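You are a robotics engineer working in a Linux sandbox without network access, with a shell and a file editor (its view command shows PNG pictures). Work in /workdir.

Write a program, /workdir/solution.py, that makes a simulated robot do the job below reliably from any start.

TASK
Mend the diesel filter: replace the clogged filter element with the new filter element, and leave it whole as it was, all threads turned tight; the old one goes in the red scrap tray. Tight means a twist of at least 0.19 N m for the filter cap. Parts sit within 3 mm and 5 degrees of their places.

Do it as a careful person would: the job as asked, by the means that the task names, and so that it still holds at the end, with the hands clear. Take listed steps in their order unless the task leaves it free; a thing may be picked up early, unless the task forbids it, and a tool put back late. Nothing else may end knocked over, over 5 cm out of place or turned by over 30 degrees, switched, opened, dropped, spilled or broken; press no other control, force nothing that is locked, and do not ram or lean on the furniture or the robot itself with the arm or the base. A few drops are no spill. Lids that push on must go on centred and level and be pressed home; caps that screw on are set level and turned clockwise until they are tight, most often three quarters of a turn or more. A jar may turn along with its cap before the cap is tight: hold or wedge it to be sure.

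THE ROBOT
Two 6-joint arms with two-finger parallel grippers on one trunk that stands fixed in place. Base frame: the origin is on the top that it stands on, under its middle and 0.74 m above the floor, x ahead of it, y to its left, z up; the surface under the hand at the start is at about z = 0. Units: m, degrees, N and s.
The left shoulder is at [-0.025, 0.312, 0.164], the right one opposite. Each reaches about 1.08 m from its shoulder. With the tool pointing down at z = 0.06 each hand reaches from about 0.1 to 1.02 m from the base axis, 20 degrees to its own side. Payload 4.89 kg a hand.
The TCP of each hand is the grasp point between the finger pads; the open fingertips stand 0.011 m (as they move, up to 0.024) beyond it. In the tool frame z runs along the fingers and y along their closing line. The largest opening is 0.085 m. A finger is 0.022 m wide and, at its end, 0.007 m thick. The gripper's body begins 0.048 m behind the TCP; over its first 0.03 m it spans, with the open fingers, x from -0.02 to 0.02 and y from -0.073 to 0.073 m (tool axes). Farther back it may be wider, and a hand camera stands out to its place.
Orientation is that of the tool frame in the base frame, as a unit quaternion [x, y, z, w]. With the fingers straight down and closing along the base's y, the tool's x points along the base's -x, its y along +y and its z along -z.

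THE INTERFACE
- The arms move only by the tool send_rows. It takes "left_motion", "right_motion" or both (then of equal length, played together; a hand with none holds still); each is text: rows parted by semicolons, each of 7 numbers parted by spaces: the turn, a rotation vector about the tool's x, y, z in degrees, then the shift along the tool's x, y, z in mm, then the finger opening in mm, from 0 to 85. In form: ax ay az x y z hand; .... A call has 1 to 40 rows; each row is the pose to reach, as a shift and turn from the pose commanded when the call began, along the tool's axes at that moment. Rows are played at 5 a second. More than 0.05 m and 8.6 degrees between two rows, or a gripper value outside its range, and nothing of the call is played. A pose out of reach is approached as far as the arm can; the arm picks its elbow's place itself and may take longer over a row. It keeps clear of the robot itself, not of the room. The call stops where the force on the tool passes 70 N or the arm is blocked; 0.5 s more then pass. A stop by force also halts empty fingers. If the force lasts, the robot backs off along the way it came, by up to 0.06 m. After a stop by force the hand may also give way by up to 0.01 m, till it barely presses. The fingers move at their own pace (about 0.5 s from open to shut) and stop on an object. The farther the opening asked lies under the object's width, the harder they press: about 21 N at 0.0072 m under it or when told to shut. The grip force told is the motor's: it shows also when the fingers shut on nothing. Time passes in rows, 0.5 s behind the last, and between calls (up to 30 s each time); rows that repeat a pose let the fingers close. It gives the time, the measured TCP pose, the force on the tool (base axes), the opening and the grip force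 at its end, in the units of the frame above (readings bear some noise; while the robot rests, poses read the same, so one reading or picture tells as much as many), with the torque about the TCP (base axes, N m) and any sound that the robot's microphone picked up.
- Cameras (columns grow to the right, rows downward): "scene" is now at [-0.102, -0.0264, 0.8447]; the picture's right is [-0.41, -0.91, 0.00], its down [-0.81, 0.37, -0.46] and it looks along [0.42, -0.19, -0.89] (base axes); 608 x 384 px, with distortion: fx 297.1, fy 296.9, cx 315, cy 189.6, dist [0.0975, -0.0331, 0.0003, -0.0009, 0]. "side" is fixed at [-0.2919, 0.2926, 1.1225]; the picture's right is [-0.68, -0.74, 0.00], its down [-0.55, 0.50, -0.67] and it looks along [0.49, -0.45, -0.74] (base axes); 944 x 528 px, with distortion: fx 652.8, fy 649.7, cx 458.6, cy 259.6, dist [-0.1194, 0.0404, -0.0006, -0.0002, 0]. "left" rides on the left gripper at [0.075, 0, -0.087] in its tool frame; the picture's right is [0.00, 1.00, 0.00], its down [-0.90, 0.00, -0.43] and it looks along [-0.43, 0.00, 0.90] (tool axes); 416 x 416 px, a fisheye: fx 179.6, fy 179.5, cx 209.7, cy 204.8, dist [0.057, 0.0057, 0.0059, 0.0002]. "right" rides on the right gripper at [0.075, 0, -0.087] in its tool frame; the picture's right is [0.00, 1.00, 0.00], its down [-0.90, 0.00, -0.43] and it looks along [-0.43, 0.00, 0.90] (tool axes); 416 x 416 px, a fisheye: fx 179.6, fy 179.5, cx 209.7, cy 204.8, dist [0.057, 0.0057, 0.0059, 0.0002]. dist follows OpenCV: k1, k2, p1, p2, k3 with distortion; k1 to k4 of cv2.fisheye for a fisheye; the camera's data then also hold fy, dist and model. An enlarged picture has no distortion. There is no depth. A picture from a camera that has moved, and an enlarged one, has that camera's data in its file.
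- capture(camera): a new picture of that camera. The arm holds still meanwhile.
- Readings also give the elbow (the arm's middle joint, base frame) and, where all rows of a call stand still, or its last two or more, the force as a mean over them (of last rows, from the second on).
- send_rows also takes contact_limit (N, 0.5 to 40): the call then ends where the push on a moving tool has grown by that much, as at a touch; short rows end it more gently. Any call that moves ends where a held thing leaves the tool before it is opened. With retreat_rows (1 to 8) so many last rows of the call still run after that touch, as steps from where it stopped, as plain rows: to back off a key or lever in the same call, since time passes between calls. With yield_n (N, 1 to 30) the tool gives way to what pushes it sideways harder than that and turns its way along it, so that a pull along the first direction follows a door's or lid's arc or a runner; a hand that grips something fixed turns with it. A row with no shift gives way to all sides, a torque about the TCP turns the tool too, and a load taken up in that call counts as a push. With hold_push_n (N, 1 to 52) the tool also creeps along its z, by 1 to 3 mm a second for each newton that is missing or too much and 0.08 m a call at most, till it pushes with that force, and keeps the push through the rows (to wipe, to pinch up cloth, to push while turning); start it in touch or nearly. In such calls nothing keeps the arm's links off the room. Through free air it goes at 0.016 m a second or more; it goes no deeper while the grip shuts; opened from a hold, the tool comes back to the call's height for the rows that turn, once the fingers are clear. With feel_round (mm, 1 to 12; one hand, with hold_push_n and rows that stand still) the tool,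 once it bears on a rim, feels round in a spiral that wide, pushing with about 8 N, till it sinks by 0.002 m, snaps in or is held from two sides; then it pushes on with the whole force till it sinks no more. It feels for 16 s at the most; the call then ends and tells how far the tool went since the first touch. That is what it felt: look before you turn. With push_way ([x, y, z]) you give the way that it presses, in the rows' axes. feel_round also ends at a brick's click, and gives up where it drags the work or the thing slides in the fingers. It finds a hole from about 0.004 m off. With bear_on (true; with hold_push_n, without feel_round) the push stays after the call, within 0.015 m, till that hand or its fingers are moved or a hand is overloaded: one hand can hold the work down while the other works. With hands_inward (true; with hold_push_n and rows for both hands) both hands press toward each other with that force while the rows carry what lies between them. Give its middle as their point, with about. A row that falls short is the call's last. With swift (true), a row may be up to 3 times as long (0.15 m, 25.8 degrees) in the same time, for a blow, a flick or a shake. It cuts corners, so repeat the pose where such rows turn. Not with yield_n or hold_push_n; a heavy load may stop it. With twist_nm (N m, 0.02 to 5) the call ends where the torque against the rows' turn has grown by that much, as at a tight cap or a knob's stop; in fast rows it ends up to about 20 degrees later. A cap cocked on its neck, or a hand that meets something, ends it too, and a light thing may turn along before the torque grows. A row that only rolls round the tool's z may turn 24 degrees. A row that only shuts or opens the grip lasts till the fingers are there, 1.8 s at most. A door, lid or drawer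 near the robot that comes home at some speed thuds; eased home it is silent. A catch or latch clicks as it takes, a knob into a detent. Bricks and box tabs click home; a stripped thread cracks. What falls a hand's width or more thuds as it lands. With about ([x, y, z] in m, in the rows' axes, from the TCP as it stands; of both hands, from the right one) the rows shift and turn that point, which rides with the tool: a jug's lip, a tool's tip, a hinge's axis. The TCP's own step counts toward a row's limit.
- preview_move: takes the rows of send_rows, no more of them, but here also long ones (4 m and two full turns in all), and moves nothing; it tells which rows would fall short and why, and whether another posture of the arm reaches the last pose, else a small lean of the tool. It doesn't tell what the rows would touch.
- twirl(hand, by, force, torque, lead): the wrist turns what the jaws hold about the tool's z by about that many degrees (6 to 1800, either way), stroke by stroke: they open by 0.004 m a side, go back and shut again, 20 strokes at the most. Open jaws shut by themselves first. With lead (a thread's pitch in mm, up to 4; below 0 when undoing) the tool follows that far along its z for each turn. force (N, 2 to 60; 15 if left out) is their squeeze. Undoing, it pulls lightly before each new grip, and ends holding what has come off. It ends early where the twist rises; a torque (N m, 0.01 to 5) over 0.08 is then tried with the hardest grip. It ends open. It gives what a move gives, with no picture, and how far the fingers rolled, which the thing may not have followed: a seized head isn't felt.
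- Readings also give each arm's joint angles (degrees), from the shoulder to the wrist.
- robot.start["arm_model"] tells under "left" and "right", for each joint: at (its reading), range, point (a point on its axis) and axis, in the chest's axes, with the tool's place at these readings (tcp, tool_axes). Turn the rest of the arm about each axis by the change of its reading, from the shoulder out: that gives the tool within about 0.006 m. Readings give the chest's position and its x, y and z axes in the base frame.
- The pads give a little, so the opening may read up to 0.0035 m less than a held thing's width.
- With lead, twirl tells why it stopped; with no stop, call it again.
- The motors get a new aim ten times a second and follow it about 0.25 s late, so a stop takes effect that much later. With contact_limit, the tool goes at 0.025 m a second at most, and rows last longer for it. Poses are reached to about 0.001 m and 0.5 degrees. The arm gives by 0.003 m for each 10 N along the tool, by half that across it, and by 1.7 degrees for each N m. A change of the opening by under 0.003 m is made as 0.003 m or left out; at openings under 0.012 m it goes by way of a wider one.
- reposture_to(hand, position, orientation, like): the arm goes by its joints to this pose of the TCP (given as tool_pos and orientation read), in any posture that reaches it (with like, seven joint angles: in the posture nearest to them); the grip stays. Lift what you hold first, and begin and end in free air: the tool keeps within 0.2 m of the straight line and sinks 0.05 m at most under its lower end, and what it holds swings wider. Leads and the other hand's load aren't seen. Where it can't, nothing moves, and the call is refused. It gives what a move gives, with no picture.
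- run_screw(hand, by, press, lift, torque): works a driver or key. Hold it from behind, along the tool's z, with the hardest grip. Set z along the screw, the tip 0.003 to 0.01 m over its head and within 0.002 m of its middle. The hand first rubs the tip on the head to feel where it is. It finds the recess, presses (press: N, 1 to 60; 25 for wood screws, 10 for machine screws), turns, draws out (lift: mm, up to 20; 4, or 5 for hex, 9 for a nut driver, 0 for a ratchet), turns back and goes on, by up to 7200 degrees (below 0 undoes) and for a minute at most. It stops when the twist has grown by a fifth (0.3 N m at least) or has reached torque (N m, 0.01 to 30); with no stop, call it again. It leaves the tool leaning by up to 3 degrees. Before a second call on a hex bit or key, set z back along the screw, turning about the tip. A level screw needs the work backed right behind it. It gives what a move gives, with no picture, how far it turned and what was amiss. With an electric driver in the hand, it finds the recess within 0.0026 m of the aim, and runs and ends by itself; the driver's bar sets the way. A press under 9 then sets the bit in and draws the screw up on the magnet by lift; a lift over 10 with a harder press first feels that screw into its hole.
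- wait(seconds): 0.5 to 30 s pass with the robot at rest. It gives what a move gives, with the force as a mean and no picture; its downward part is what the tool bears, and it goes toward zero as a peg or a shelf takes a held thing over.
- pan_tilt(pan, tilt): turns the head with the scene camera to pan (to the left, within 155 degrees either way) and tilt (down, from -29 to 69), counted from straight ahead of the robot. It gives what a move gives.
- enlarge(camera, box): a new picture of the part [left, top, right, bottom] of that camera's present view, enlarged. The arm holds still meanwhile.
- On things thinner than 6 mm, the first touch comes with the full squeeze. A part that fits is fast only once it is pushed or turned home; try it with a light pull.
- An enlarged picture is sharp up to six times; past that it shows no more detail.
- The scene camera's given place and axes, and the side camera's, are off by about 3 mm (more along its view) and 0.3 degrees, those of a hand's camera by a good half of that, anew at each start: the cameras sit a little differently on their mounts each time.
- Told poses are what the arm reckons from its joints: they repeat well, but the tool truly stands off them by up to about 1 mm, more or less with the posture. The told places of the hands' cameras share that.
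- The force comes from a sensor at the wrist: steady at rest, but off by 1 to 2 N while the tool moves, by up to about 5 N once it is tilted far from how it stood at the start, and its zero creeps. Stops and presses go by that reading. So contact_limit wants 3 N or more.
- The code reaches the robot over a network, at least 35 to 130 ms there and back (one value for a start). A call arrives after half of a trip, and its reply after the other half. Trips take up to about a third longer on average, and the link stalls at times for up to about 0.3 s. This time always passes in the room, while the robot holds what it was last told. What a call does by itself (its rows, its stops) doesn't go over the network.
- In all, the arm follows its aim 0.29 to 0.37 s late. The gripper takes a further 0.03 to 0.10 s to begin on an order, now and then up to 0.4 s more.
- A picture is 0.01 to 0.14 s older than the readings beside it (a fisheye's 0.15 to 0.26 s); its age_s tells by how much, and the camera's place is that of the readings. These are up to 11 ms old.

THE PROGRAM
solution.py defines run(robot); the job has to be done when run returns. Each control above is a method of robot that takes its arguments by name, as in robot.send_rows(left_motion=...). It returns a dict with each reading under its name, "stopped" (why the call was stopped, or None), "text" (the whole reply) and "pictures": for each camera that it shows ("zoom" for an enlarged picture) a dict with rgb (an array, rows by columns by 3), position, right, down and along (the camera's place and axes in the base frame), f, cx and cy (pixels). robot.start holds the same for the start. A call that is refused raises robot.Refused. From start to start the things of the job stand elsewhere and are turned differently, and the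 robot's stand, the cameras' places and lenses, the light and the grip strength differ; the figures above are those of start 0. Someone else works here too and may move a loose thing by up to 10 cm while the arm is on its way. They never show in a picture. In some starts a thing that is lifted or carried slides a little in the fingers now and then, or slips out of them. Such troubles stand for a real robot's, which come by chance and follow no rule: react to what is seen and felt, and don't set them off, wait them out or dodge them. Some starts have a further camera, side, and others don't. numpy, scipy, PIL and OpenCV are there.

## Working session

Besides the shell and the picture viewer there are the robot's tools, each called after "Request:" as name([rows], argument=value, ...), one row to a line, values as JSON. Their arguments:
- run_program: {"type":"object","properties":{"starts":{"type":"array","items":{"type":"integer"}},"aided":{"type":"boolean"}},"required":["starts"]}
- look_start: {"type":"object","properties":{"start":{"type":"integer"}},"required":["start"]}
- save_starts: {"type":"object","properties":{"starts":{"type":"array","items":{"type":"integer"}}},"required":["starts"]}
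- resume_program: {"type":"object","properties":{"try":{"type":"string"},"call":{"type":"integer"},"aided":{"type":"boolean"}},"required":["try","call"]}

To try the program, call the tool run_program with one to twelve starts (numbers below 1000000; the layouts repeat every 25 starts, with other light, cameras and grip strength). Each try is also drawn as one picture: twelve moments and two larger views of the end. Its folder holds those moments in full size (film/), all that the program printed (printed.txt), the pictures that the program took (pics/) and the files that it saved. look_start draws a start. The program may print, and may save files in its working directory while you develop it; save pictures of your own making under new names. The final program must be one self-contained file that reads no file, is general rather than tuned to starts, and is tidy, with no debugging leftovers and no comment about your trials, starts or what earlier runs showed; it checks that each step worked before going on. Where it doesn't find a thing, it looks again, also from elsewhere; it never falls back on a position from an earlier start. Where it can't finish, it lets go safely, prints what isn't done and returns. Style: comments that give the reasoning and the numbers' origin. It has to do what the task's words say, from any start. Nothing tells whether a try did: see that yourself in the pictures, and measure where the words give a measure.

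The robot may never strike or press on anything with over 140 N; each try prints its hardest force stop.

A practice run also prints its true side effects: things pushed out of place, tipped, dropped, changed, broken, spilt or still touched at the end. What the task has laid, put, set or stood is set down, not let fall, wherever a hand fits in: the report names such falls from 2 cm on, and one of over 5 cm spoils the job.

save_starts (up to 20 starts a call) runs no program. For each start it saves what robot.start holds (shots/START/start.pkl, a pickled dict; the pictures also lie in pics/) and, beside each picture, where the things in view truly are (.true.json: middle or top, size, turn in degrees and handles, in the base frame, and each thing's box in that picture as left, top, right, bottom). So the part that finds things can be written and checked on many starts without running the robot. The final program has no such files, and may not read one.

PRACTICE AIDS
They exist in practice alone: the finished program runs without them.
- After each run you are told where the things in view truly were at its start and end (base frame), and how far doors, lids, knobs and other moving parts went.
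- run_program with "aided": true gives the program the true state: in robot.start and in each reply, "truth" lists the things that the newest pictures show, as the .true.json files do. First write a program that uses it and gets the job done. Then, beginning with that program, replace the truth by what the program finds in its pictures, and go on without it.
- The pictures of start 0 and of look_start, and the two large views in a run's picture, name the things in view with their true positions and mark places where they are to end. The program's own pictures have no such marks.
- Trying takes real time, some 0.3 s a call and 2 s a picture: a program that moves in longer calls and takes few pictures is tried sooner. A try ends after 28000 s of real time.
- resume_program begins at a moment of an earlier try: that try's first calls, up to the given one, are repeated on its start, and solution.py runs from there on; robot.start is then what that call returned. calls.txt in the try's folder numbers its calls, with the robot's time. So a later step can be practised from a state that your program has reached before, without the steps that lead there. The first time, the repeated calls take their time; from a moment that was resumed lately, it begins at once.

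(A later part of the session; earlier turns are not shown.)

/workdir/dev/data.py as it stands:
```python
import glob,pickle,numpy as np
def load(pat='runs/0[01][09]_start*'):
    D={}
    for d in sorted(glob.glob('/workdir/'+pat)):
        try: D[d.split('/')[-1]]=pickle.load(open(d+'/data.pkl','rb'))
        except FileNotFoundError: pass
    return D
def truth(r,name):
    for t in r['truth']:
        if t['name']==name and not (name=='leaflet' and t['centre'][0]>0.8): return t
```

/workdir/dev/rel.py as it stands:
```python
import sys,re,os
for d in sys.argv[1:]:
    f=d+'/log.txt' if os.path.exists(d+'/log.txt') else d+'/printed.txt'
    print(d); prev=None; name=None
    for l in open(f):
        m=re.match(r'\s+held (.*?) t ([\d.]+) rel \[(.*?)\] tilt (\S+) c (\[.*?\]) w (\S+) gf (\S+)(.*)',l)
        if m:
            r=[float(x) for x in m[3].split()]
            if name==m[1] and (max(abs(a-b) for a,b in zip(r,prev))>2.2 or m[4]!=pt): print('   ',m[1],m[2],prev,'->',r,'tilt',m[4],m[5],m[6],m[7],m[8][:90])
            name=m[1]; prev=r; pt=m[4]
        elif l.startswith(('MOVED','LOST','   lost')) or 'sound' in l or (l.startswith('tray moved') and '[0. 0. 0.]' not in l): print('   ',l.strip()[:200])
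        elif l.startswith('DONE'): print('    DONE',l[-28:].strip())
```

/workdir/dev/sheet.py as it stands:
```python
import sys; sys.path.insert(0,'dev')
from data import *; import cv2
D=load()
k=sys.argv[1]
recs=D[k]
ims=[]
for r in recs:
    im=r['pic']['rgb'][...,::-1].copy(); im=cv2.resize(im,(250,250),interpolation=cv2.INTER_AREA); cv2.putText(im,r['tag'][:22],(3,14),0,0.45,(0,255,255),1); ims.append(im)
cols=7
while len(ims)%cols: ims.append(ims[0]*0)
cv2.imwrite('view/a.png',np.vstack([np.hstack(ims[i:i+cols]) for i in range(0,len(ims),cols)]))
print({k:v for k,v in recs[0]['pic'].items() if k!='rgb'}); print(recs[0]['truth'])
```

View /workdir/view/a.png

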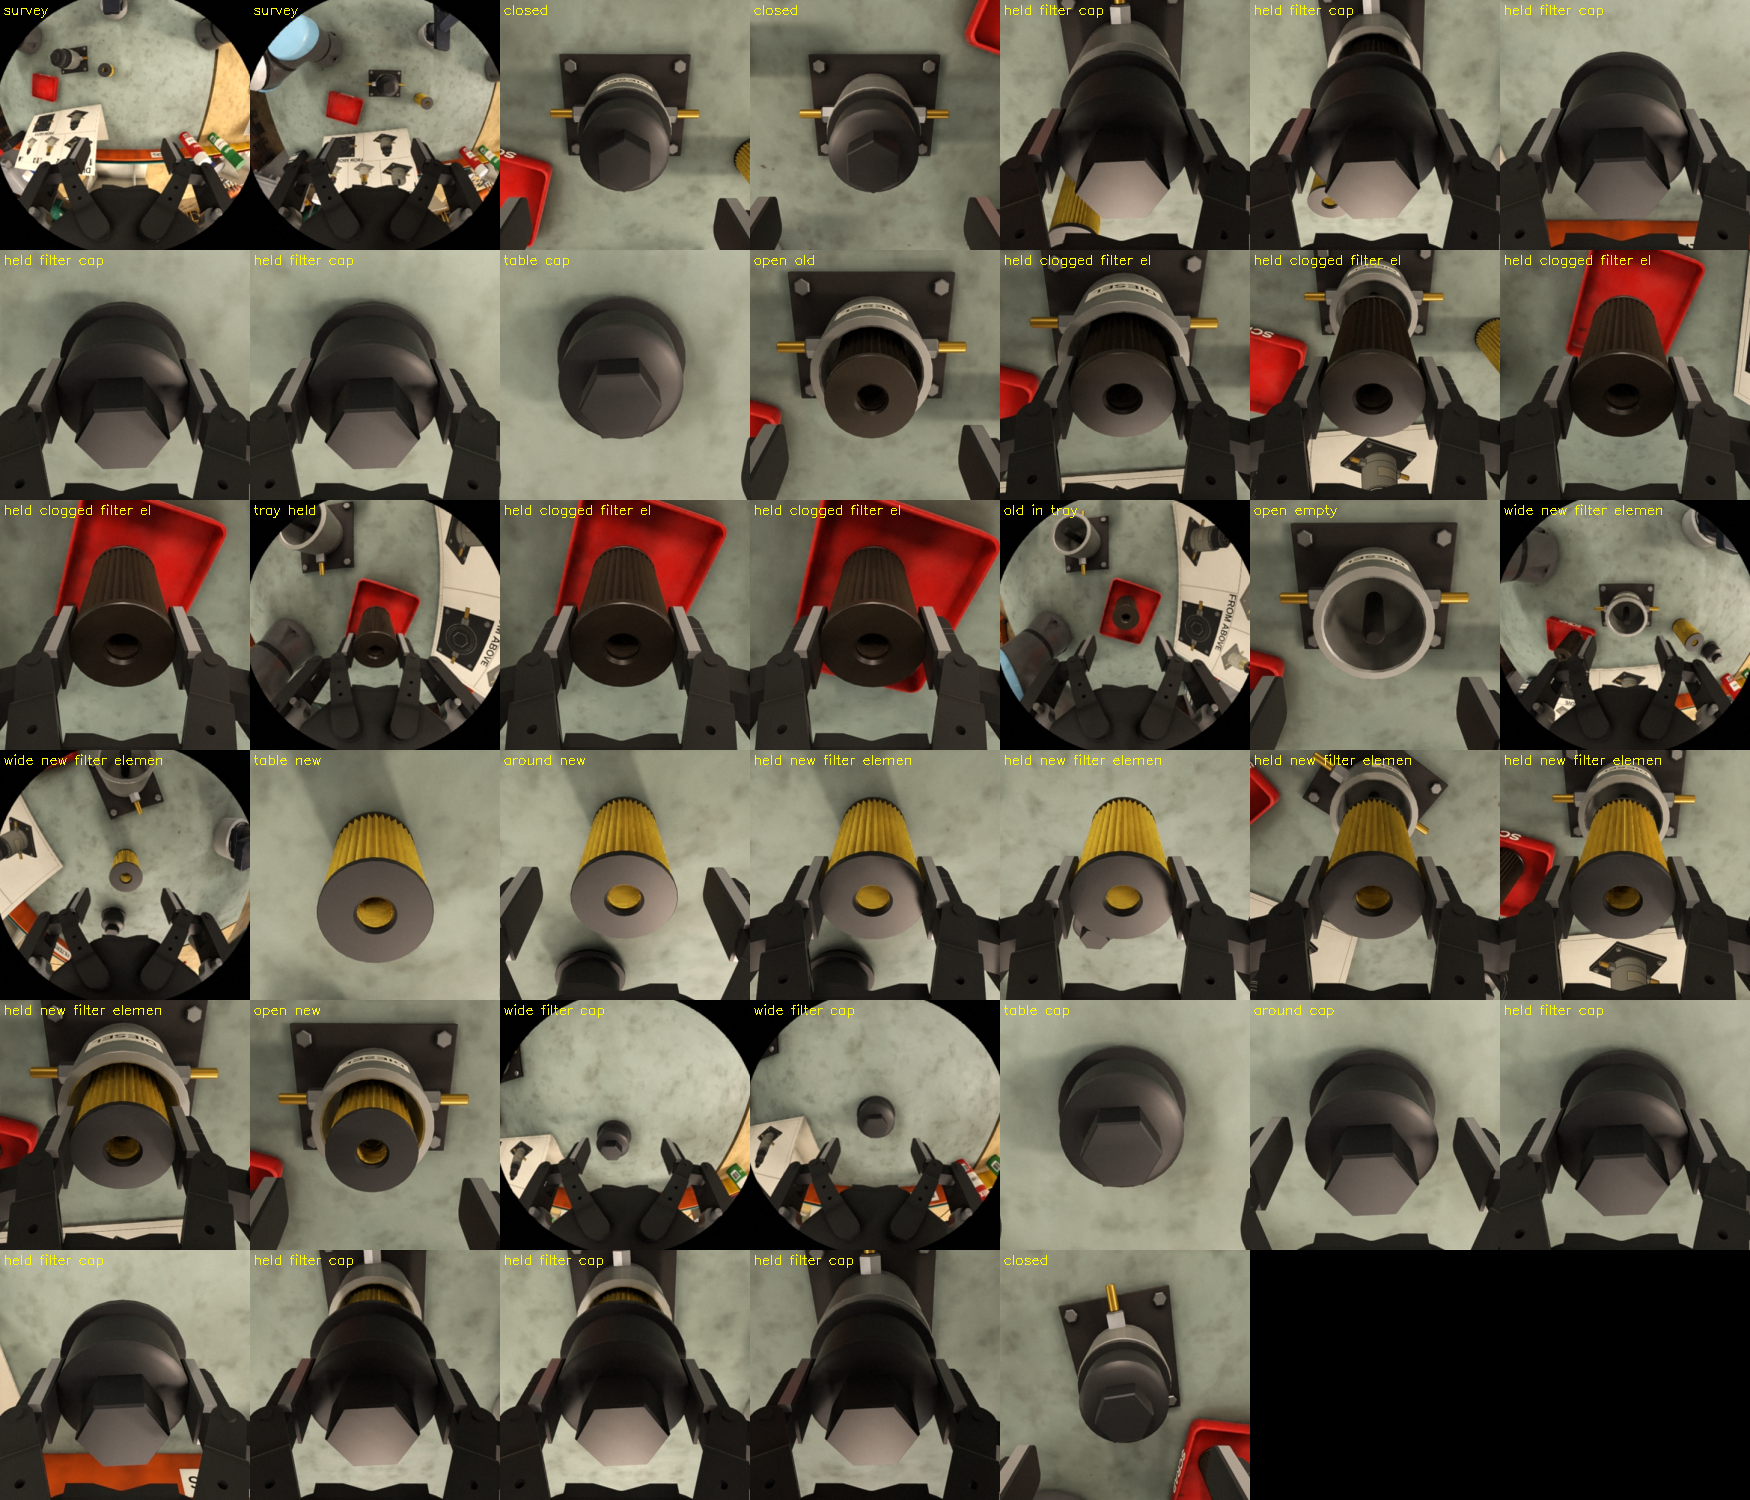

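View /workdir/start0/pics/000_scene.png

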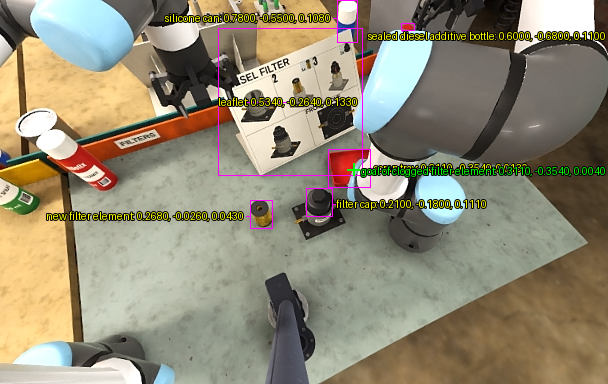

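Request:
run_program(starts=[17,19,26,27,28,29,30,31,32,33,34,40], aided=true)

```text
start 17: the program ran to its end; ended at 208 s after 130 calls; force stops 0; side effects: none; picture: runs/011_start17/film.png
truly, at the start (base frame, m): new filter element middle [0.255, -0.087, 0.043], turned -43.0 degrees; filter cap middle [0.31, -0.18, 0.111], turned -90.0 degrees; red scrap tray top [0.278, -0.403, 0.004], turned -126.0 degrees; leaflet middle [0.599, -0.313, 0.133], turned -72.0 degrees; scrap tray middle [0.278, -0.403, 0.013], turned -126.0 degrees; sealed diesel additive bottle middle [0.7, -0.68, 0.11], turned -70.0 degrees
truly, at the end (base frame, m): new filter element middle [0.311, -0.181, 0.073], turned 16.0 degrees; filter cap middle [0.31, -0.18, 0.111], turned 29.0 degrees; clogged filter element middle [0.273, -0.384, 0.047], turned 179.0 degrees; red scrap tray top [0.278, -0.403, 0.004], turned -126.0 degrees; scrap tray middle [0.278, -0.403, 0.013], turned -126.0 degrees; leaflet middle [0.599, -0.313, 0.133], turned -72.0 degrees

start 19: the program ran to its end; ended at 214 s after 131 calls; force stops 0; side effects: none; picture: runs/011_start19/film.png
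truly, at the start (base frame, m): new filter element middle [0.142, -0.037, 0.043], turned -135.0 degrees; filter cap middle [0.31, -0.08, 0.111], turned -90.0 degrees; red scrap tray top [0.387, -0.295, 0.004], turned -58.0 degrees; leaflet middle [0.639, 0.016, 0.133], turned -90.0 degrees; sealed diesel additive bottle middle [0.7, -0.58, 0.11], turned -70.0 degrees; scrap tray middle [0.387, -0.295, 0.013], turned -58.0 degrees
truly, at the end (base frame, m): new filter element middle [0.311, -0.08, 0.073], turned 59.0 degrees; filter cap middle [0.31, -0.08, 0.111], turned 29.0 degrees; clogged filter element middle [0.379, -0.277, 0.047], turned 180.0 degrees; red scrap tray top [0.387, -0.295, 0.004], turned -58.0 degrees; scrap tray middle [0.387, -0.295, 0.013], turned -58.0 degrees; leaflet middle [0.639, 0.016, 0.133], turned -90.0 degrees

start 26: the program ran to its end; ended at 206 s after 131 calls; force stops 0; side effects: none; picture: runs/011_start26/film.png
truly, at the start (base frame, m): new filter element middle [0.249, 0.074, 0.043], turned -17.0 degrees; filter cap middle [0.31, -0.08, 0.111], turned -90.0 degrees; red scrap tray top [0.424, -0.291, 0.004], turned -100.0 degrees; leaflet middle [0.617, -0.003, 0.133], turned -88.0 degrees; scrap tray middle [0.424, -0.291, 0.013], turned -100.0 degrees; sealed diesel additive bottle middle [0.7, -0.58, 0.11], turned -70.0 degrees
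truly, at the end (base frame, m): new filter element middle [0.311, -0.079, 0.073], turned 55.0 degrees; filter cap middle [0.31, -0.08, 0.111], turned 21.0 degrees; clogged filter element middle [0.415, -0.274, 0.047], turned 175.0 degrees; red scrap tray top [0.424, -0.291, 0.004], turned -100.0 degrees; scrap tray middle [0.424, -0.291, 0.013], turned -100.0 degrees; leaflet middle [0.617, -0.003, 0.133], turned -88.0 degrees

start 27: the program ran to its end; ended at 132 s after 82 calls; force stops 0; side effects: none; picture: runs/011_start27/film.png
truly, at the start (base frame, m): new filter element middle [0.227, -0.024, 0.043], turned -21.0 degrees; filter cap middle [0.31, -0.18, 0.111], turned -90.0 degrees; red scrap tray top [0.301, -0.402, 0.004], turned -58.0 degrees; sealed diesel additive bottle middle [0.7, -0.68, 0.11], turned -70.0 degrees; scrap tray middle [0.301, -0.402, 0.013], turned -58.0 degrees; leaflet middle [0.588, -0.252, 0.133], turned -71.0 degrees
truly, at the end (base frame, m): new filter element middle [0.228, -0.024, 0.043], turned -25.0 degrees; filter cap middle [0.301, 0.12, 0.034], turned -63.0 degrees; clogged filter element middle [0.296, -0.383, 0.047], turned 175.0 degrees; red scrap tray top [0.301, -0.402, 0.004], turned -58.0 degrees

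start 28: the program ran to its end; ended at 208 s after 130 calls; force stops 0; side effects: none; picture: runs/011_start28/film.png
truly, at the start (base frame, m): new filter element middle [0.248, -0.046, 0.043], turned -21.0 degrees; filter cap middle [0.31, -0.18, 0.111], turned -90.0 degrees; red scrap tray top [0.392, -0.386, 0.004], turned -111.0 degrees; scrap tray middle [0.392, -0.386, 0.013], turned -111.0 degrees; leaflet middle [0.604, -0.23, 0.133], turned -88.0 degrees; sealed diesel additive bottle middle [0.7, -0.68, 0.11], turned -70.0 degrees
truly, at the end (base frame, m): new filter element middle [0.31, -0.18, 0.073], turned 45.0 degrees; filter cap middle [0.31, -0.18, 0.111], turned 37.0 degrees; clogged filter element middle [0.385, -0.366, 0.047], turned -171.0 degrees; red scrap tray top [0.392, -0.386, 0.004], turned -111.0 degrees; scrap tray middle [0.392, -0.386, 0.013], turned -111.0 degrees; leaflet middle [0.604, -0.23, 0.133], turned -88.0 degrees

start 29: the program ran to its end; ended at 206 s after 132 calls; force stops 0; side effects: none; picture: runs/011_start29/film.png
truly, at the start (base frame, m): new filter element middle [0.237, 0.093, 0.043], turned -14.0 degrees; filter cap middle [0.31, -0.18, 0.111], turned -90.0 degrees; red scrap tray top [0.336, -0.394, 0.004], turned -56.0 degrees; sealed diesel additive bottle middle [0.7, -0.68, 0.11], turned -70.0 degrees; leaflet middle [0.556, -0.277, 0.133], turned -86.0 degrees; scrap tray middle [0.336, -0.394, 0.013], turned -56.0 degrees
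truly, at the end (base frame, m): new filter element middle [0.31, -0.18, 0.073], turned 60.0 degrees; filter cap middle [0.31, -0.18, 0.111], turned 31.0 degrees; clogged filter element middle [0.33, -0.375, 0.047], turned -180.0 degrees; red scrap tray top [0.336, -0.394, 0.004], turned -56.0 degrees; leaflet middle [0.556, -0.277, 0.133], turned -86.0 degrees; scrap tray middle [0.336, -0.394, 0.013], turned -56.0 degrees

start 30: the program ran to its end; ended at 214 s after 133 calls; force stops 0; side effects: none; picture: runs/011_start30/film.png
truly, at the start (base frame, m): new filter element middle [0.089, -0.033, 0.043], turned -173.0 degrees; filter cap middle [0.31, -0.08, 0.111], turned -90.0 degrees; red scrap tray top [0.209, -0.284, 0.004], turned -82.0 degrees; leaflet middle [0.598, -0.06, 0.133], turned -100.0 degrees; sealed diesel additive bottle middle [0.7, -0.58, 0.11], turned -70.0 degrees; scrap tray middle [0.209, -0.284, 0.013], turned -82.0 degrees
truly, at the end (base frame, m): new filter element middle [0.311, -0.08, 0.073], turned 27.0 degrees; filter cap middle [0.31, -0.08, 0.111], turned 29.0 degrees; clogged filter element middle [0.205, -0.264, 0.047], turned -176.0 degrees; red scrap tray top [0.209, -0.284, 0.004], turned -82.0 degrees; scrap tray middle [0.209, -0.284, 0.013], turned -82.0 degrees; leaflet middle [0.598, -0.06, 0.133], turned -100.0 degrees

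start 31: the program ran to its end; ended at 208 s after 131 calls; force stops 0; side effects: none; picture: runs/011_start31/film.png
truly, at the start (base frame, m): new filter element middle [0.159, -0.069, 0.043], turned -126.0 degrees; filter cap middle [0.26, -0.13, 0.111], turned -90.0 degrees; red scrap tray top [0.331, -0.33, 0.004], turned -78.0 degrees; leaflet middle [0.565, -0.252, 0.133], turned -80.0 degrees; sealed diesel additive bottle middle [0.65, -0.63, 0.11], turned -70.0 degrees; scrap tray middle [0.331, -0.33, 0.013], turned -78.0 degrees; leaflet middle [0.891, 0.02, 0.133], turned 90.0 degrees
truly, at the end (base frame, m): new filter element middle [0.26, -0.13, 0.073], turned 74.0 degrees; filter cap middle [0.26, -0.13, 0.111], turned 29.0 degrees; clogged filter element middle [0.324, -0.312, 0.047], turned 180.0 degrees; red scrap tray top [0.331, -0.33, 0.004], turned -78.0 degrees; scrap tray middle [0.331, -0.33, 0.013], turned -78.0 degrees; leaflet middle [0.565, -0.252, 0.133], turned -80.0 degrees

start 32: the program ran to its end; ended at 206 s after 132 calls; force stops 0; side effects: none; picture: runs/011_start32/film.png
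truly, at the start (base frame, m): new filter element middle [0.222, -0.002, 0.043], turned 50.0 degrees; filter cap middle [0.21, -0.18, 0.111], turned -90.0 degrees; red scrap tray top [0.305, -0.368, 0.004], turned -69.0 degrees; sealed diesel additive bottle middle [0.6, -0.68, 0.11], turned -70.0 degrees; leaflet middle [0.529, -0.262, 0.133], turned -84.0 degrees; scrap tray middle [0.305, -0.368, 0.013], turned -69.0 degrees; silicone can middle [0.78, -0.55, 0.108], turned 69.0 degrees
truly, at the end (base frame, m): new filter element middle [0.292, -0.175, 0.043], turned -172.0 degrees; filter cap middle [0.21, -0.18, 0.111], turned 29.0 degrees; clogged filter element middle [0.3, -0.348, 0.047], turned -174.0 degrees; red scrap tray top [0.305, -0.368, 0.004], turned -69.0 degrees; scrap tray middle [0.305, -0.368, 0.013], turned -69.0 degrees; leaflet middle [0.529, -0.262, 0.133], turned -84.0 degrees

start 33: the program ran to its end; ended at 205 s after 130 calls; force stops 0; side effects: none; picture: runs/011_start33/film.png
truly, at the start (base frame, m): new filter element middle [0.237, -0.046, 0.043], turned 90.0 degrees; filter cap middle [0.31, -0.18, 0.111], turned -90.0 degrees; red scrap tray top [0.359, -0.363, 0.004], turned -103.0 degrees; scrap tray middle [0.359, -0.363, 0.013], turned -103.0 degrees; sealed diesel additive bottle middle [0.7, -0.68, 0.11], turned -70.0 degrees; leaflet middle [0.605, -0.224, 0.133], turned -83.0 degrees
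truly, at the end (base frame, m): new filter element middle [0.31, -0.18, 0.073], turned 151.0 degrees; filter cap middle [0.31, -0.18, 0.111], turned 29.0 degrees; clogged filter element middle [0.353, -0.343, 0.047], turned 179.0 degrees; red scrap tray top [0.359, -0.363, 0.004], turned -103.0 degrees; scrap tray middle [0.359, -0.363, 0.013], turned -103.0 degrees; leaflet middle [0.605, -0.224, 0.133], turned -83.0 degrees

start 34: the program ran to its end; ended at 216 s after 131 calls; force stops 0; side effects: none; picture: runs/011_start34/film.png
truly, at the start (base frame, m): new filter element middle [0.243, -0.046, 0.043], turned 33.0 degrees; filter cap middle [0.31, -0.18, 0.111], turned -90.0 degrees; red scrap tray top [0.225, -0.421, 0.004], turned -86.0 degrees; sealed diesel additive bottle middle [0.7, -0.68, 0.11], turned -70.0 degrees; leaflet middle [0.608, -0.273, 0.133], turned -89.0 degrees
truly, at the end (base frame, m): new filter element middle [0.31, -0.18, 0.073], turned 97.0 degrees; filter cap middle [0.31, -0.18, 0.111], turned 32.0 degrees; clogged filter element middle [0.221, -0.401, 0.047], turned -180.0 degrees; scrap tray middle [0.225, -0.421, 0.013], turned -86.0 degrees; leaflet middle [0.608, -0.273, 0.133], turned -89.0 degrees

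start 40: the program ran to its end; ended at 217 s after 133 calls; force stops 0; side effects: none; picture: runs/011_start40/film.png
truly, at the start (base frame, m): new filter element middle [0.207, 0.155, 0.043], turned -126.0 degrees; filter cap middle [0.31, -0.08, 0.111], turned -90.0 degrees; red scrap tray top [0.403, -0.272, 0.004], turned -56.0 degrees; sealed diesel additive bottle middle [0.7, -0.58, 0.11], turned -70.0 degrees; leaflet middle [0.647, -0.125, 0.133], turned -93.0 degrees; silicone can middle [0.88, -0.45, 0.108], turned 69.0 degrees; scrap tray middle [0.403, -0.272, 0.013], turned -56.0 degrees
truly, at the end (base frame, m): new filter element middle [0.309, -0.08, 0.073], turned -58.0 degrees; filter cap middle [0.31, -0.08, 0.111], turned 28.0 degrees; clogged filter element middle [0.395, -0.253, 0.047], turned -180.0 degrees; red scrap tray top [0.403, -0.272, 0.004], turned -56.0 degrees; scrap tray middle [0.403, -0.272, 0.013], turned -56.0 degrees; leaflet middle [0.647, -0.125, 0.133], turned -93.0 degrees
```

```bash
cd /workdir && tail -32 runs/011_start27/log.txt | cut -c1-330; echo ======; grep -n -A14 'at new' runs/011_start32/log.txt | cut -c1-330; python3 dev/rel.py runs/011* | cut -c1-250; python3 - <<'E'
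import re
s=open('/workdir/dev/data.py').read().replace("runs/0[01][09]_start*","runs/0*_start*"); open('/workdir/dev/data.py','w').write(s)
E
python3 dev/sheet.py 011_start32
```

```text
   held clogged filter element t 100.5 rel [-0.2 -1.  39.5] tilt 0 c [0.31, -0.181, 0.145] w 0.0496 gf 44.3  
   held clogged filter element t 103.8 rel [-0.1  0.4 40.1] tilt 0 c [0.296, -0.383, 0.144] w 0.0496 gf 44.0  
   held clogged filter element t 105.4 rel [ 0.1  0.3 39.5] tilt 0 c [0.296, -0.383, 0.086] w 0.0496 gf 44.3  
tray moved [0. 0. 0.]
   held clogged filter element t 105.4 rel [ 0.1  0.3 39.5] tilt 0 c [0.296, -0.383, 0.086] w 0.0496 gf 44.3  
   held clogged filter element t 108.9 rel [ 0.   0.4 39.4] tilt 0 c [0.296, -0.383, 0.047] w 0.0496 gf 44.4 stopped in row 12 (left hand): the force on the tool changed by as much as was asked; the commanded pose now lies on the row's line, as far along as the tool got 
at new t 123.4 p [ 0.2277 -0.024   0.0812] ypr [-61.8   0.1   0.5] F [-0.5, -0.4, 0.4] M [0.05, -0.07, 0.02] w 0.0848 gf 0.1 j7 -8.8 | None []
   held new filter element t 125.4 rel [-0.2  0.2 38.4] tilt 0 c [0.228, -0.024, 0.043] w 0.05 gf 43.8  
   held new filter element t 127.3 rel [ -0.3  -0.  122.8] tilt 0 c [0.228, -0.024, 0.043] w 0.0353 gf 0.1 stopped in row 6 (left hand): the held thing left the tool; the commanded pose is now the measured one 
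LOST new filter element clock: 127.3
left_tool_pos: [0.2274, -0.024, 0.1658]
left_orientation: [0.516, 0.856, 0.002, 0.001]
left_force: [-0.3, 0.4, 0.1]
left_moment: [-0.06, -0.06, -0.02]
left_gripper_width: 0.0353
left_grasp_force: 0.1
left_joint angles: [53.1, 1.1, 0.0, 116.5, 117.6, 90.3, -9.1]
left_elbow: [0.0588, 0.41, 0.5889]
right_tool_pos: [-0.3071, -0.7293, 0.401]
right_orientation: [0.846, 0.533, -0.001, -0.001]
right_force: [0.3, -0.5, 0.5]
right_moment: [0.06, 0.03, 0.0]
right_gripper_width: 0.0853
right_grasp_force: 0.1
right_joint angles: [-156.0, -3.7, 0.0, 85.6, 82.0, 90.1, -40.4]
right_elbow: [0.0881, -0.415, 0.5878]
left joints allow a turn about the tool's z of: [160.0, -180.0]
chest position: [0.0001, 0.0, 0.164]
chest axes: [[1.0, 0.0, 0.0], [0.0, 1.0, 0.0], [0.0, 0.0, 1.0]]
head pan, tilt: [-23.6, 63.2]
stopped in row 6 (left hand): the held thing left the tool; the commanded pose is now the measured one
   lost t 131.9 rel [ -0.3   0.4 257. ] tilt 0 c [0.228, -0.024, 0.043] w 0.0853 gf 0.0  
======
18:at new t 118.6 p [ 0.2224 -0.0024  0.0815] ypr [86.2 -0.2  0.1] F [0.5, 0.1, 0.3] M [-0.02, 0.06, 0.01] w 0.0851 gf 0.1 j7 138.0 | None []
19-   held new filter element t 120.6 rel [-0.6 -0.8 38.8] tilt 0 c [0.223, -0.002, 0.043] w 0.0492 gf 42.9  
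20-   held new filter element t 122.6 rel [-0.9 -0.8 38.4] tilt 0 c [0.222, -0.001, 0.146] w 0.0492 gf 42.8  
21-   held new filter element t 124.8 rel [-8.2 -0.3 40.5] tilt 16 c [0.216, -0.176, 0.147] w 0.0492 gf 42.8  
22-   held new filter element t 126.8 rel [-6.8  0.8 40.6] tilt 11 c [0.217, -0.182, 0.145] w 0.0492 gf 43.3  
23-   held new filter element t 128.0 rel [-5.7  1.3 39.5] tilt 9 c [0.216, -0.18, 0.145] w 0.0492 gf 42.5 stopped in row 3 (left hand): the force on the tool changed by as much as was asked; the commanded pose now lies on the row's line, as far along as the tool got 
24-in t 128.0 p [ 0.2103 -0.181   0.1845] ypr [-0.2 -0.  -0.3] F [0.0, 0.3, -0.5] M [-0.03, -0.02, 0.01] w 0.0492 gf 42.5 j7 63.1 | stopped in row 3 (left hand): the force on the tool changed by as much as was asked; the commanded pose now lies on the row's line, as far along as the tool got []
25-at cap t 138.9 p [0.3609 0.1209 0.0404] ypr [-0.   0.2 -0.2] F [-0.1, 0.5, -0.1] M [-0.07, -0.01, 0.02] w 0.0851 gf 0.1 j7 26.2 | None []
26-   held filter cap t 140.7 rel [-0.1  1.1  6.6] tilt 0 c [0.361, 0.122, 0.034] w 0.0612 gf 42.9  
27-   held filter cap t 142.9 rel [0.8 1.2 7.3] tilt 0 c [0.36, 0.122, 0.168] w 0.0612 gf 43.0  
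28-   held filter cap t 145.9 rel [-0.4 -0.4 10.4] tilt 0 c [0.21, -0.18, 0.163] w 0.0616 gf 42.0  
29-   held filter cap t 146.9 rel [ 0. -1. 11.] tilt 0 c [0.211, -0.18, 0.157] w 0.0616 gf 42.3  
30-   held filter cap t 150.0 rel [ 0.4 -0.8 11.3] tilt 0 c [0.21, -0.18, 0.118] w 0.0616 gf 43.1 stopped in row 12 (left hand): the force on the tool changed by as much as was asked; the commanded pose now lies on the row's line, as far along as the tool got 
31-on t 150.0 p [ 0.2092 -0.1796  0.1293] ypr [86.5 -0.1 -0.2] F [0.3, 0.5, 1.4] M [0.03, 0.06, 0.01] w 0.0616 gf 43.1 j7 150.0 | stopped in row 12 (left hand): the force on the tool changed by as much as was asked; the commanded pose now lies on the row's line, as far along as the tool got []
32-do t 154.8 p [ 0.2085 -0.1801  0.1274] ypr [146.6  -0.1  -0.1] F [-8.0, 0.0, 5.2] M [0.07, -0.03, 0.03] w 0.0616 gf 43.3 j7 -149.8 | None []
runs/011_start17
    filter cap 78.5 [0.6, 0.8, 9.3] -> [0.8, 0.4, 9.7] tilt 1 [0.358, 0.05, 0.164] 0.0616 28.0   
    filter cap 80.6 [0.8, 0.4, 9.7] -> [1.1, 0.1, 10.4] tilt 0 [0.359, 0.05, 0.045] 0.0616 28.4   
    clogged filter element 105.1 [-0.2, -0.3, 38.8] -> [0.3, -0.6, 38.8] tilt 1 [0.273, -0.384, 0.047] 0.05 27.9  stopped in row 12 (left hand): the force on the tool changed by as much as was asked; the
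    DONE oot_top_z': [0.077, 0.144]}
runs/011_start19
    clogged filter element 98.8 [0.2, -0.7, 38.6] -> [0.6, 0.8, 38.2] tilt 1 [0.379, -0.276, 0.146] 0.05 38.7   
    clogged filter element 100.2 [0.6, 0.8, 38.2] -> [0.3, 0.4, 38.3] tilt 0 [0.379, -0.277, 0.087] 0.05 38.8   
    filter cap 154.0 [0.8, -0.3, 7.6] -> [1.8, -0.2, 8.0] tilt 1 [0.311, -0.082, 0.168] 0.0619 38.8   
    filter cap 155.0 [1.8, -0.2, 8.0] -> [1.9, -0.2, 7.4] tilt 0 [0.31, -0.081, 0.16] 0.0619 39.1   
    DONE oot_top_z': [0.077, 0.144]}
runs/011_start26
    filter cap 77.3 [-0.4, 0.8, 7.2] -> [0.4, 0.1, 13.0] tilt 0 [0.359, 0.2, 0.162] 0.0608 21.3   
    clogged filter element 100.0 [0.7, -0.4, 39.7] -> [0.7, -0.4, 40.7] tilt 1 [0.415, -0.273, 0.085] 0.0496 21.1   
    clogged filter element 103.2 [0.7, -0.4, 40.7] -> [-0.3, -0.6, 39.4] tilt 0 [0.415, -0.274, 0.047] 0.0496 20.9  stopped in row 12 (left hand): the force on the tool changed by as much as was asked; the
    new filter element 124.4 [-0.0, -0.1, 39.4] -> [0.1, -0.0, 39.1] tilt 1 [0.31, -0.08, 0.139] 0.0491 21.1   
    new filter element 128.9 [0.1, -0.0, 39.1] -> [-0.7, -0.3, 38.3] tilt 0 [0.311, -0.08, 0.073] 0.0491 21.0  stopped in row 19 (left hand): the force on the tool changed by as much as was asked; the
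    filter cap 148.2 [-1.8, 0.0, 7.7] -> [-1.8, 0.1, 7.9] tilt 1 [0.31, -0.078, 0.16] 0.0608 20.8   
    filter cap 151.5 [-1.8, 0.1, 7.9] -> [-0.9, 0.3, 8.5] tilt 0 [0.31, -0.08, 0.118] 0.0608 20.3  stopped in row 13 (left hand): the force on the tool changed by as much as was asked; the
    DONE oot_top_z': [0.077, 0.144]}
runs/011_start27
    filter cap 80.7 [0.4, -0.2, 8.2] -> [-0.9, -0.8, 8.3] tilt 1 [0.3, 0.119, 0.166] 0.0615 43.4   
    filter cap 82.9 [-0.9, -0.8, 8.3] -> [-0.8, -0.3, 9.0] tilt 0 [0.3, 0.12, 0.047] 0.0615 43.3   
    new filter element 127.3 [-0.2, 0.2, 38.4] -> [-0.3, -0.0, 122.8] tilt 0 [0.228, -0.024, 0.043] 0.0353 0.1  stopped in row 6 (left hand): the held thing left the tool; the commanded pose is now the
    LOST new filter element clock: 127.3
    lost t 131.9 rel [ -0.3   0.4 257. ] tilt 0 c [0.228, -0.024, 0.043] w 0.0853 gf 0.0
runs/011_start28
    filter cap 73.6 [-0.1, -0.9, 8.3] -> [-0.6, -0.4, 11.7] tilt 0 [0.31, -0.179, 0.164] 0.0616 29.4   
    clogged filter element 99.0 [-0.4, 0.2, 39.2] -> [1.3, 0.5, 40.3] tilt 1 [0.386, -0.366, 0.145] 0.0491 29.8   
    clogged filter element 104.3 [1.5, 1.0, 39.6] -> [1.7, 0.8, 40.0] tilt 0 [0.385, -0.366, 0.047] 0.0491 29.6  stopped in row 12 (left hand): the force on the tool changed by as much as was asked; the
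    filter cap 150.9 [0.5, -0.6, 8.7] -> [0.9, -0.8, 9.0] tilt 1 [0.311, -0.181, 0.159] 0.0616 29.9   
    filter cap 154.2 [0.9, -0.8, 9.0] -> [0.7, -0.7, 9.5] tilt 0 [0.31, -0.18, 0.118] 0.0616 30.1  stopped in row 13 (left hand): the force on the tool changed by as much as was asked; the
    DONE oot_top_z': [0.077, 0.144]}
runs/011_start29
    filter cap 75.9 [0.1, -0.2, 7.7] -> [-1.0, -0.5, 10.2] tilt 0 [0.361, 0.2, 0.164] 0.0615 34.2   
    DONE oot_top_z': [0.077, 0.144]}
runs/011_start30
    filter cap 79.5 [-0.4, 0.2, 8.6] -> [-0.2, 0.3, 8.3] tilt 1 [0.301, 0.12, 0.047] 0.0619 34.6   
    filter cap 82.1 [-0.2, 0.3, 8.3] -> [-0.3, 0.5, 8.4] tilt 0 [0.301, 0.12, 0.034] 0.0619 35.1  stopped in row 9 (left hand): the force on the tool changed by as much as was asked; the 
    MOVED new filter element [ 0.089 -0.033  0.043] [ 0.169 -0.039  0.043] 117.7
    DONE oot_top_z': [0.077, 0.144]}
runs/011_start31
    clogged filter element 96.8 [-0.6, 0.2, 38.5] -> [-0.6, -0.1, 39.0] tilt 1 [0.324, -0.312, 0.147] 0.05 21.5   
    clogged filter element 98.4 [-0.6, -0.1, 39.0] -> [-0.8, 0.2, 38.4] tilt 0 [0.325, -0.312, 0.087] 0.05 21.8   
    filter cap 150.3 [0.0, -0.1, 8.5] -> [-0.5, -0.2, 7.3] tilt 1 [0.26, -0.129, 0.168] 0.0616 21.4   
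    filter cap 151.2 [-0.5, -0.2, 7.3] -> [-0.1, -0.3, 8.0] tilt 0 [0.26, -0.13, 0.16] 0.0616 22.4   
    DONE oot_top_z': [0.077, 0.144]}
runs/011_start32
    filter cap 80.3 [-0.1, 0.3, 9.1] -> [-1.0, 1.2, 14.0] tilt 0 [0.361, 0.121, 0.041] 0.0616 42.9   
    clogged filter element 99.8 [-0.2, 0.7, 39.4] -> [2.1, 0.9, 39.8] tilt 0 [0.301, -0.347, 0.145] 0.0497 42.0   
    new filter element 124.8 [-0.9, -0.8, 38.4] -> [-8.2, -0.3, 40.5] tilt 16 [0.216, -0.176, 0.147] 0.0492 42.8   
    new filter element 126.8 [-8.2, -0.3, 40.5] -> [-6.8, 0.8, 40.6] tilt 11 [0.217, -0.182, 0.145] 0.0492 43.3   
    new filter element 128.0 [-6.8, 0.8, 40.6] -> [-5.7, 1.3, 39.5] tilt 9 [0.216, -0.18, 0.145] 0.0492 42.5  stopped in row 3 (left hand): the force on the tool changed by as much as was asked; the 
    filter cap 145.9 [0.8, 1.2, 7.3] -> [-0.4, -0.4, 10.4] tilt 0 [0.21, -0.18, 0.163] 0.0616 42.0   
    DONE oot_top_z': [0.077, 0.144]}
runs/011_start33
    clogged filter element 101.0 [1.8, -0.0, 38.2] -> [0.9, 0.6, 38.3] tilt 1 [0.353, -0.343, 0.087] 0.0499 20.9   
    DONE oot_top_z': [0.077, 0.144]}
runs/011_start34
    clogged filter element 102.8 [0.1, -0.2, 39.2] -> [0.5, -0.6, 38.3] tilt 1 [0.222, -0.401, 0.146] 0.05 36.8   
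    clogged filter element 104.3 [0.5, -0.6, 38.3] -> [0.8, 0.3, 39.0] tilt 0 [0.221, -0.401, 0.087] 0.05 36.6   
    DONE oot_top_z': [0.077, 0.144]}
runs/011_start40
    new filter element 129.2 [0.9, -0.6, 39.0] -> [1.4, 0.9, 38.4] tilt 1 [0.309, -0.079, 0.146] 0.0493 33.8   
    new filter element 135.7 [0.7, 0.1, 38.9] -> [1.1, 0.1, 38.3] tilt 0 [0.309, -0.08, 0.073] 0.0493 33.8  stopped in row 19 (left hand): the force on the tool changed by as much as was asked; the
    filter cap 155.1 [0.9, 0.8, 8.7] -> [0.3, -0.2, 7.8] tilt 1 [0.31, -0.081, 0.167] 0.0621 33.7   
    filter cap 159.6 [-0.1, 0.0, 8.1] -> [0.1, -0.2, 8.3] tilt 0 [0.31, -0.08, 0.118] 0.0614 34.2  stopped in row 13 (left hand): the force on the tool changed by as much as was asked; the
    DONE oot_top_z': [0.077, 0.144]}
{'position': array([0.2849, 0.0494, 0.4665]), 'right': array([ 3.e-04,  1.e+00, -6.e-03]), 'down': array([0.9024, 0.0023, 0.4309]), 'along': array([ 0.4309, -0.0056, -0.9024]), 'f': 179.6, 'cx': 209.7, 'cy': 204.8, 'fy': 179.5, 'dist': array([0.057 , 0.0057, 0.0059, 0.0002]), 'model': 'fisheye', 'age_s': 0.216}
[{'name': 'new filter element', 'centre': [0.222, -0.002, 0.043], 'size': [0.05, 0.05, 0.085], 'yaw': 50.0, 'tilt': 0, 'foot_top_z': [0.0, 0.085]}, {'name': 'filter cap', 'centre': [0.21, -0.18, 0.111], 'size': [0.074, 0.074, 0.067], 'yaw': -90.0, 'tilt': 0, 'foot_top_z': [0.077, 0.144]}, {'name': 'red scrap tray', 'top': [0.305, -0.368, 0.004], 'size': [0.14, 0.11], 'yaw': -69.0}]
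```

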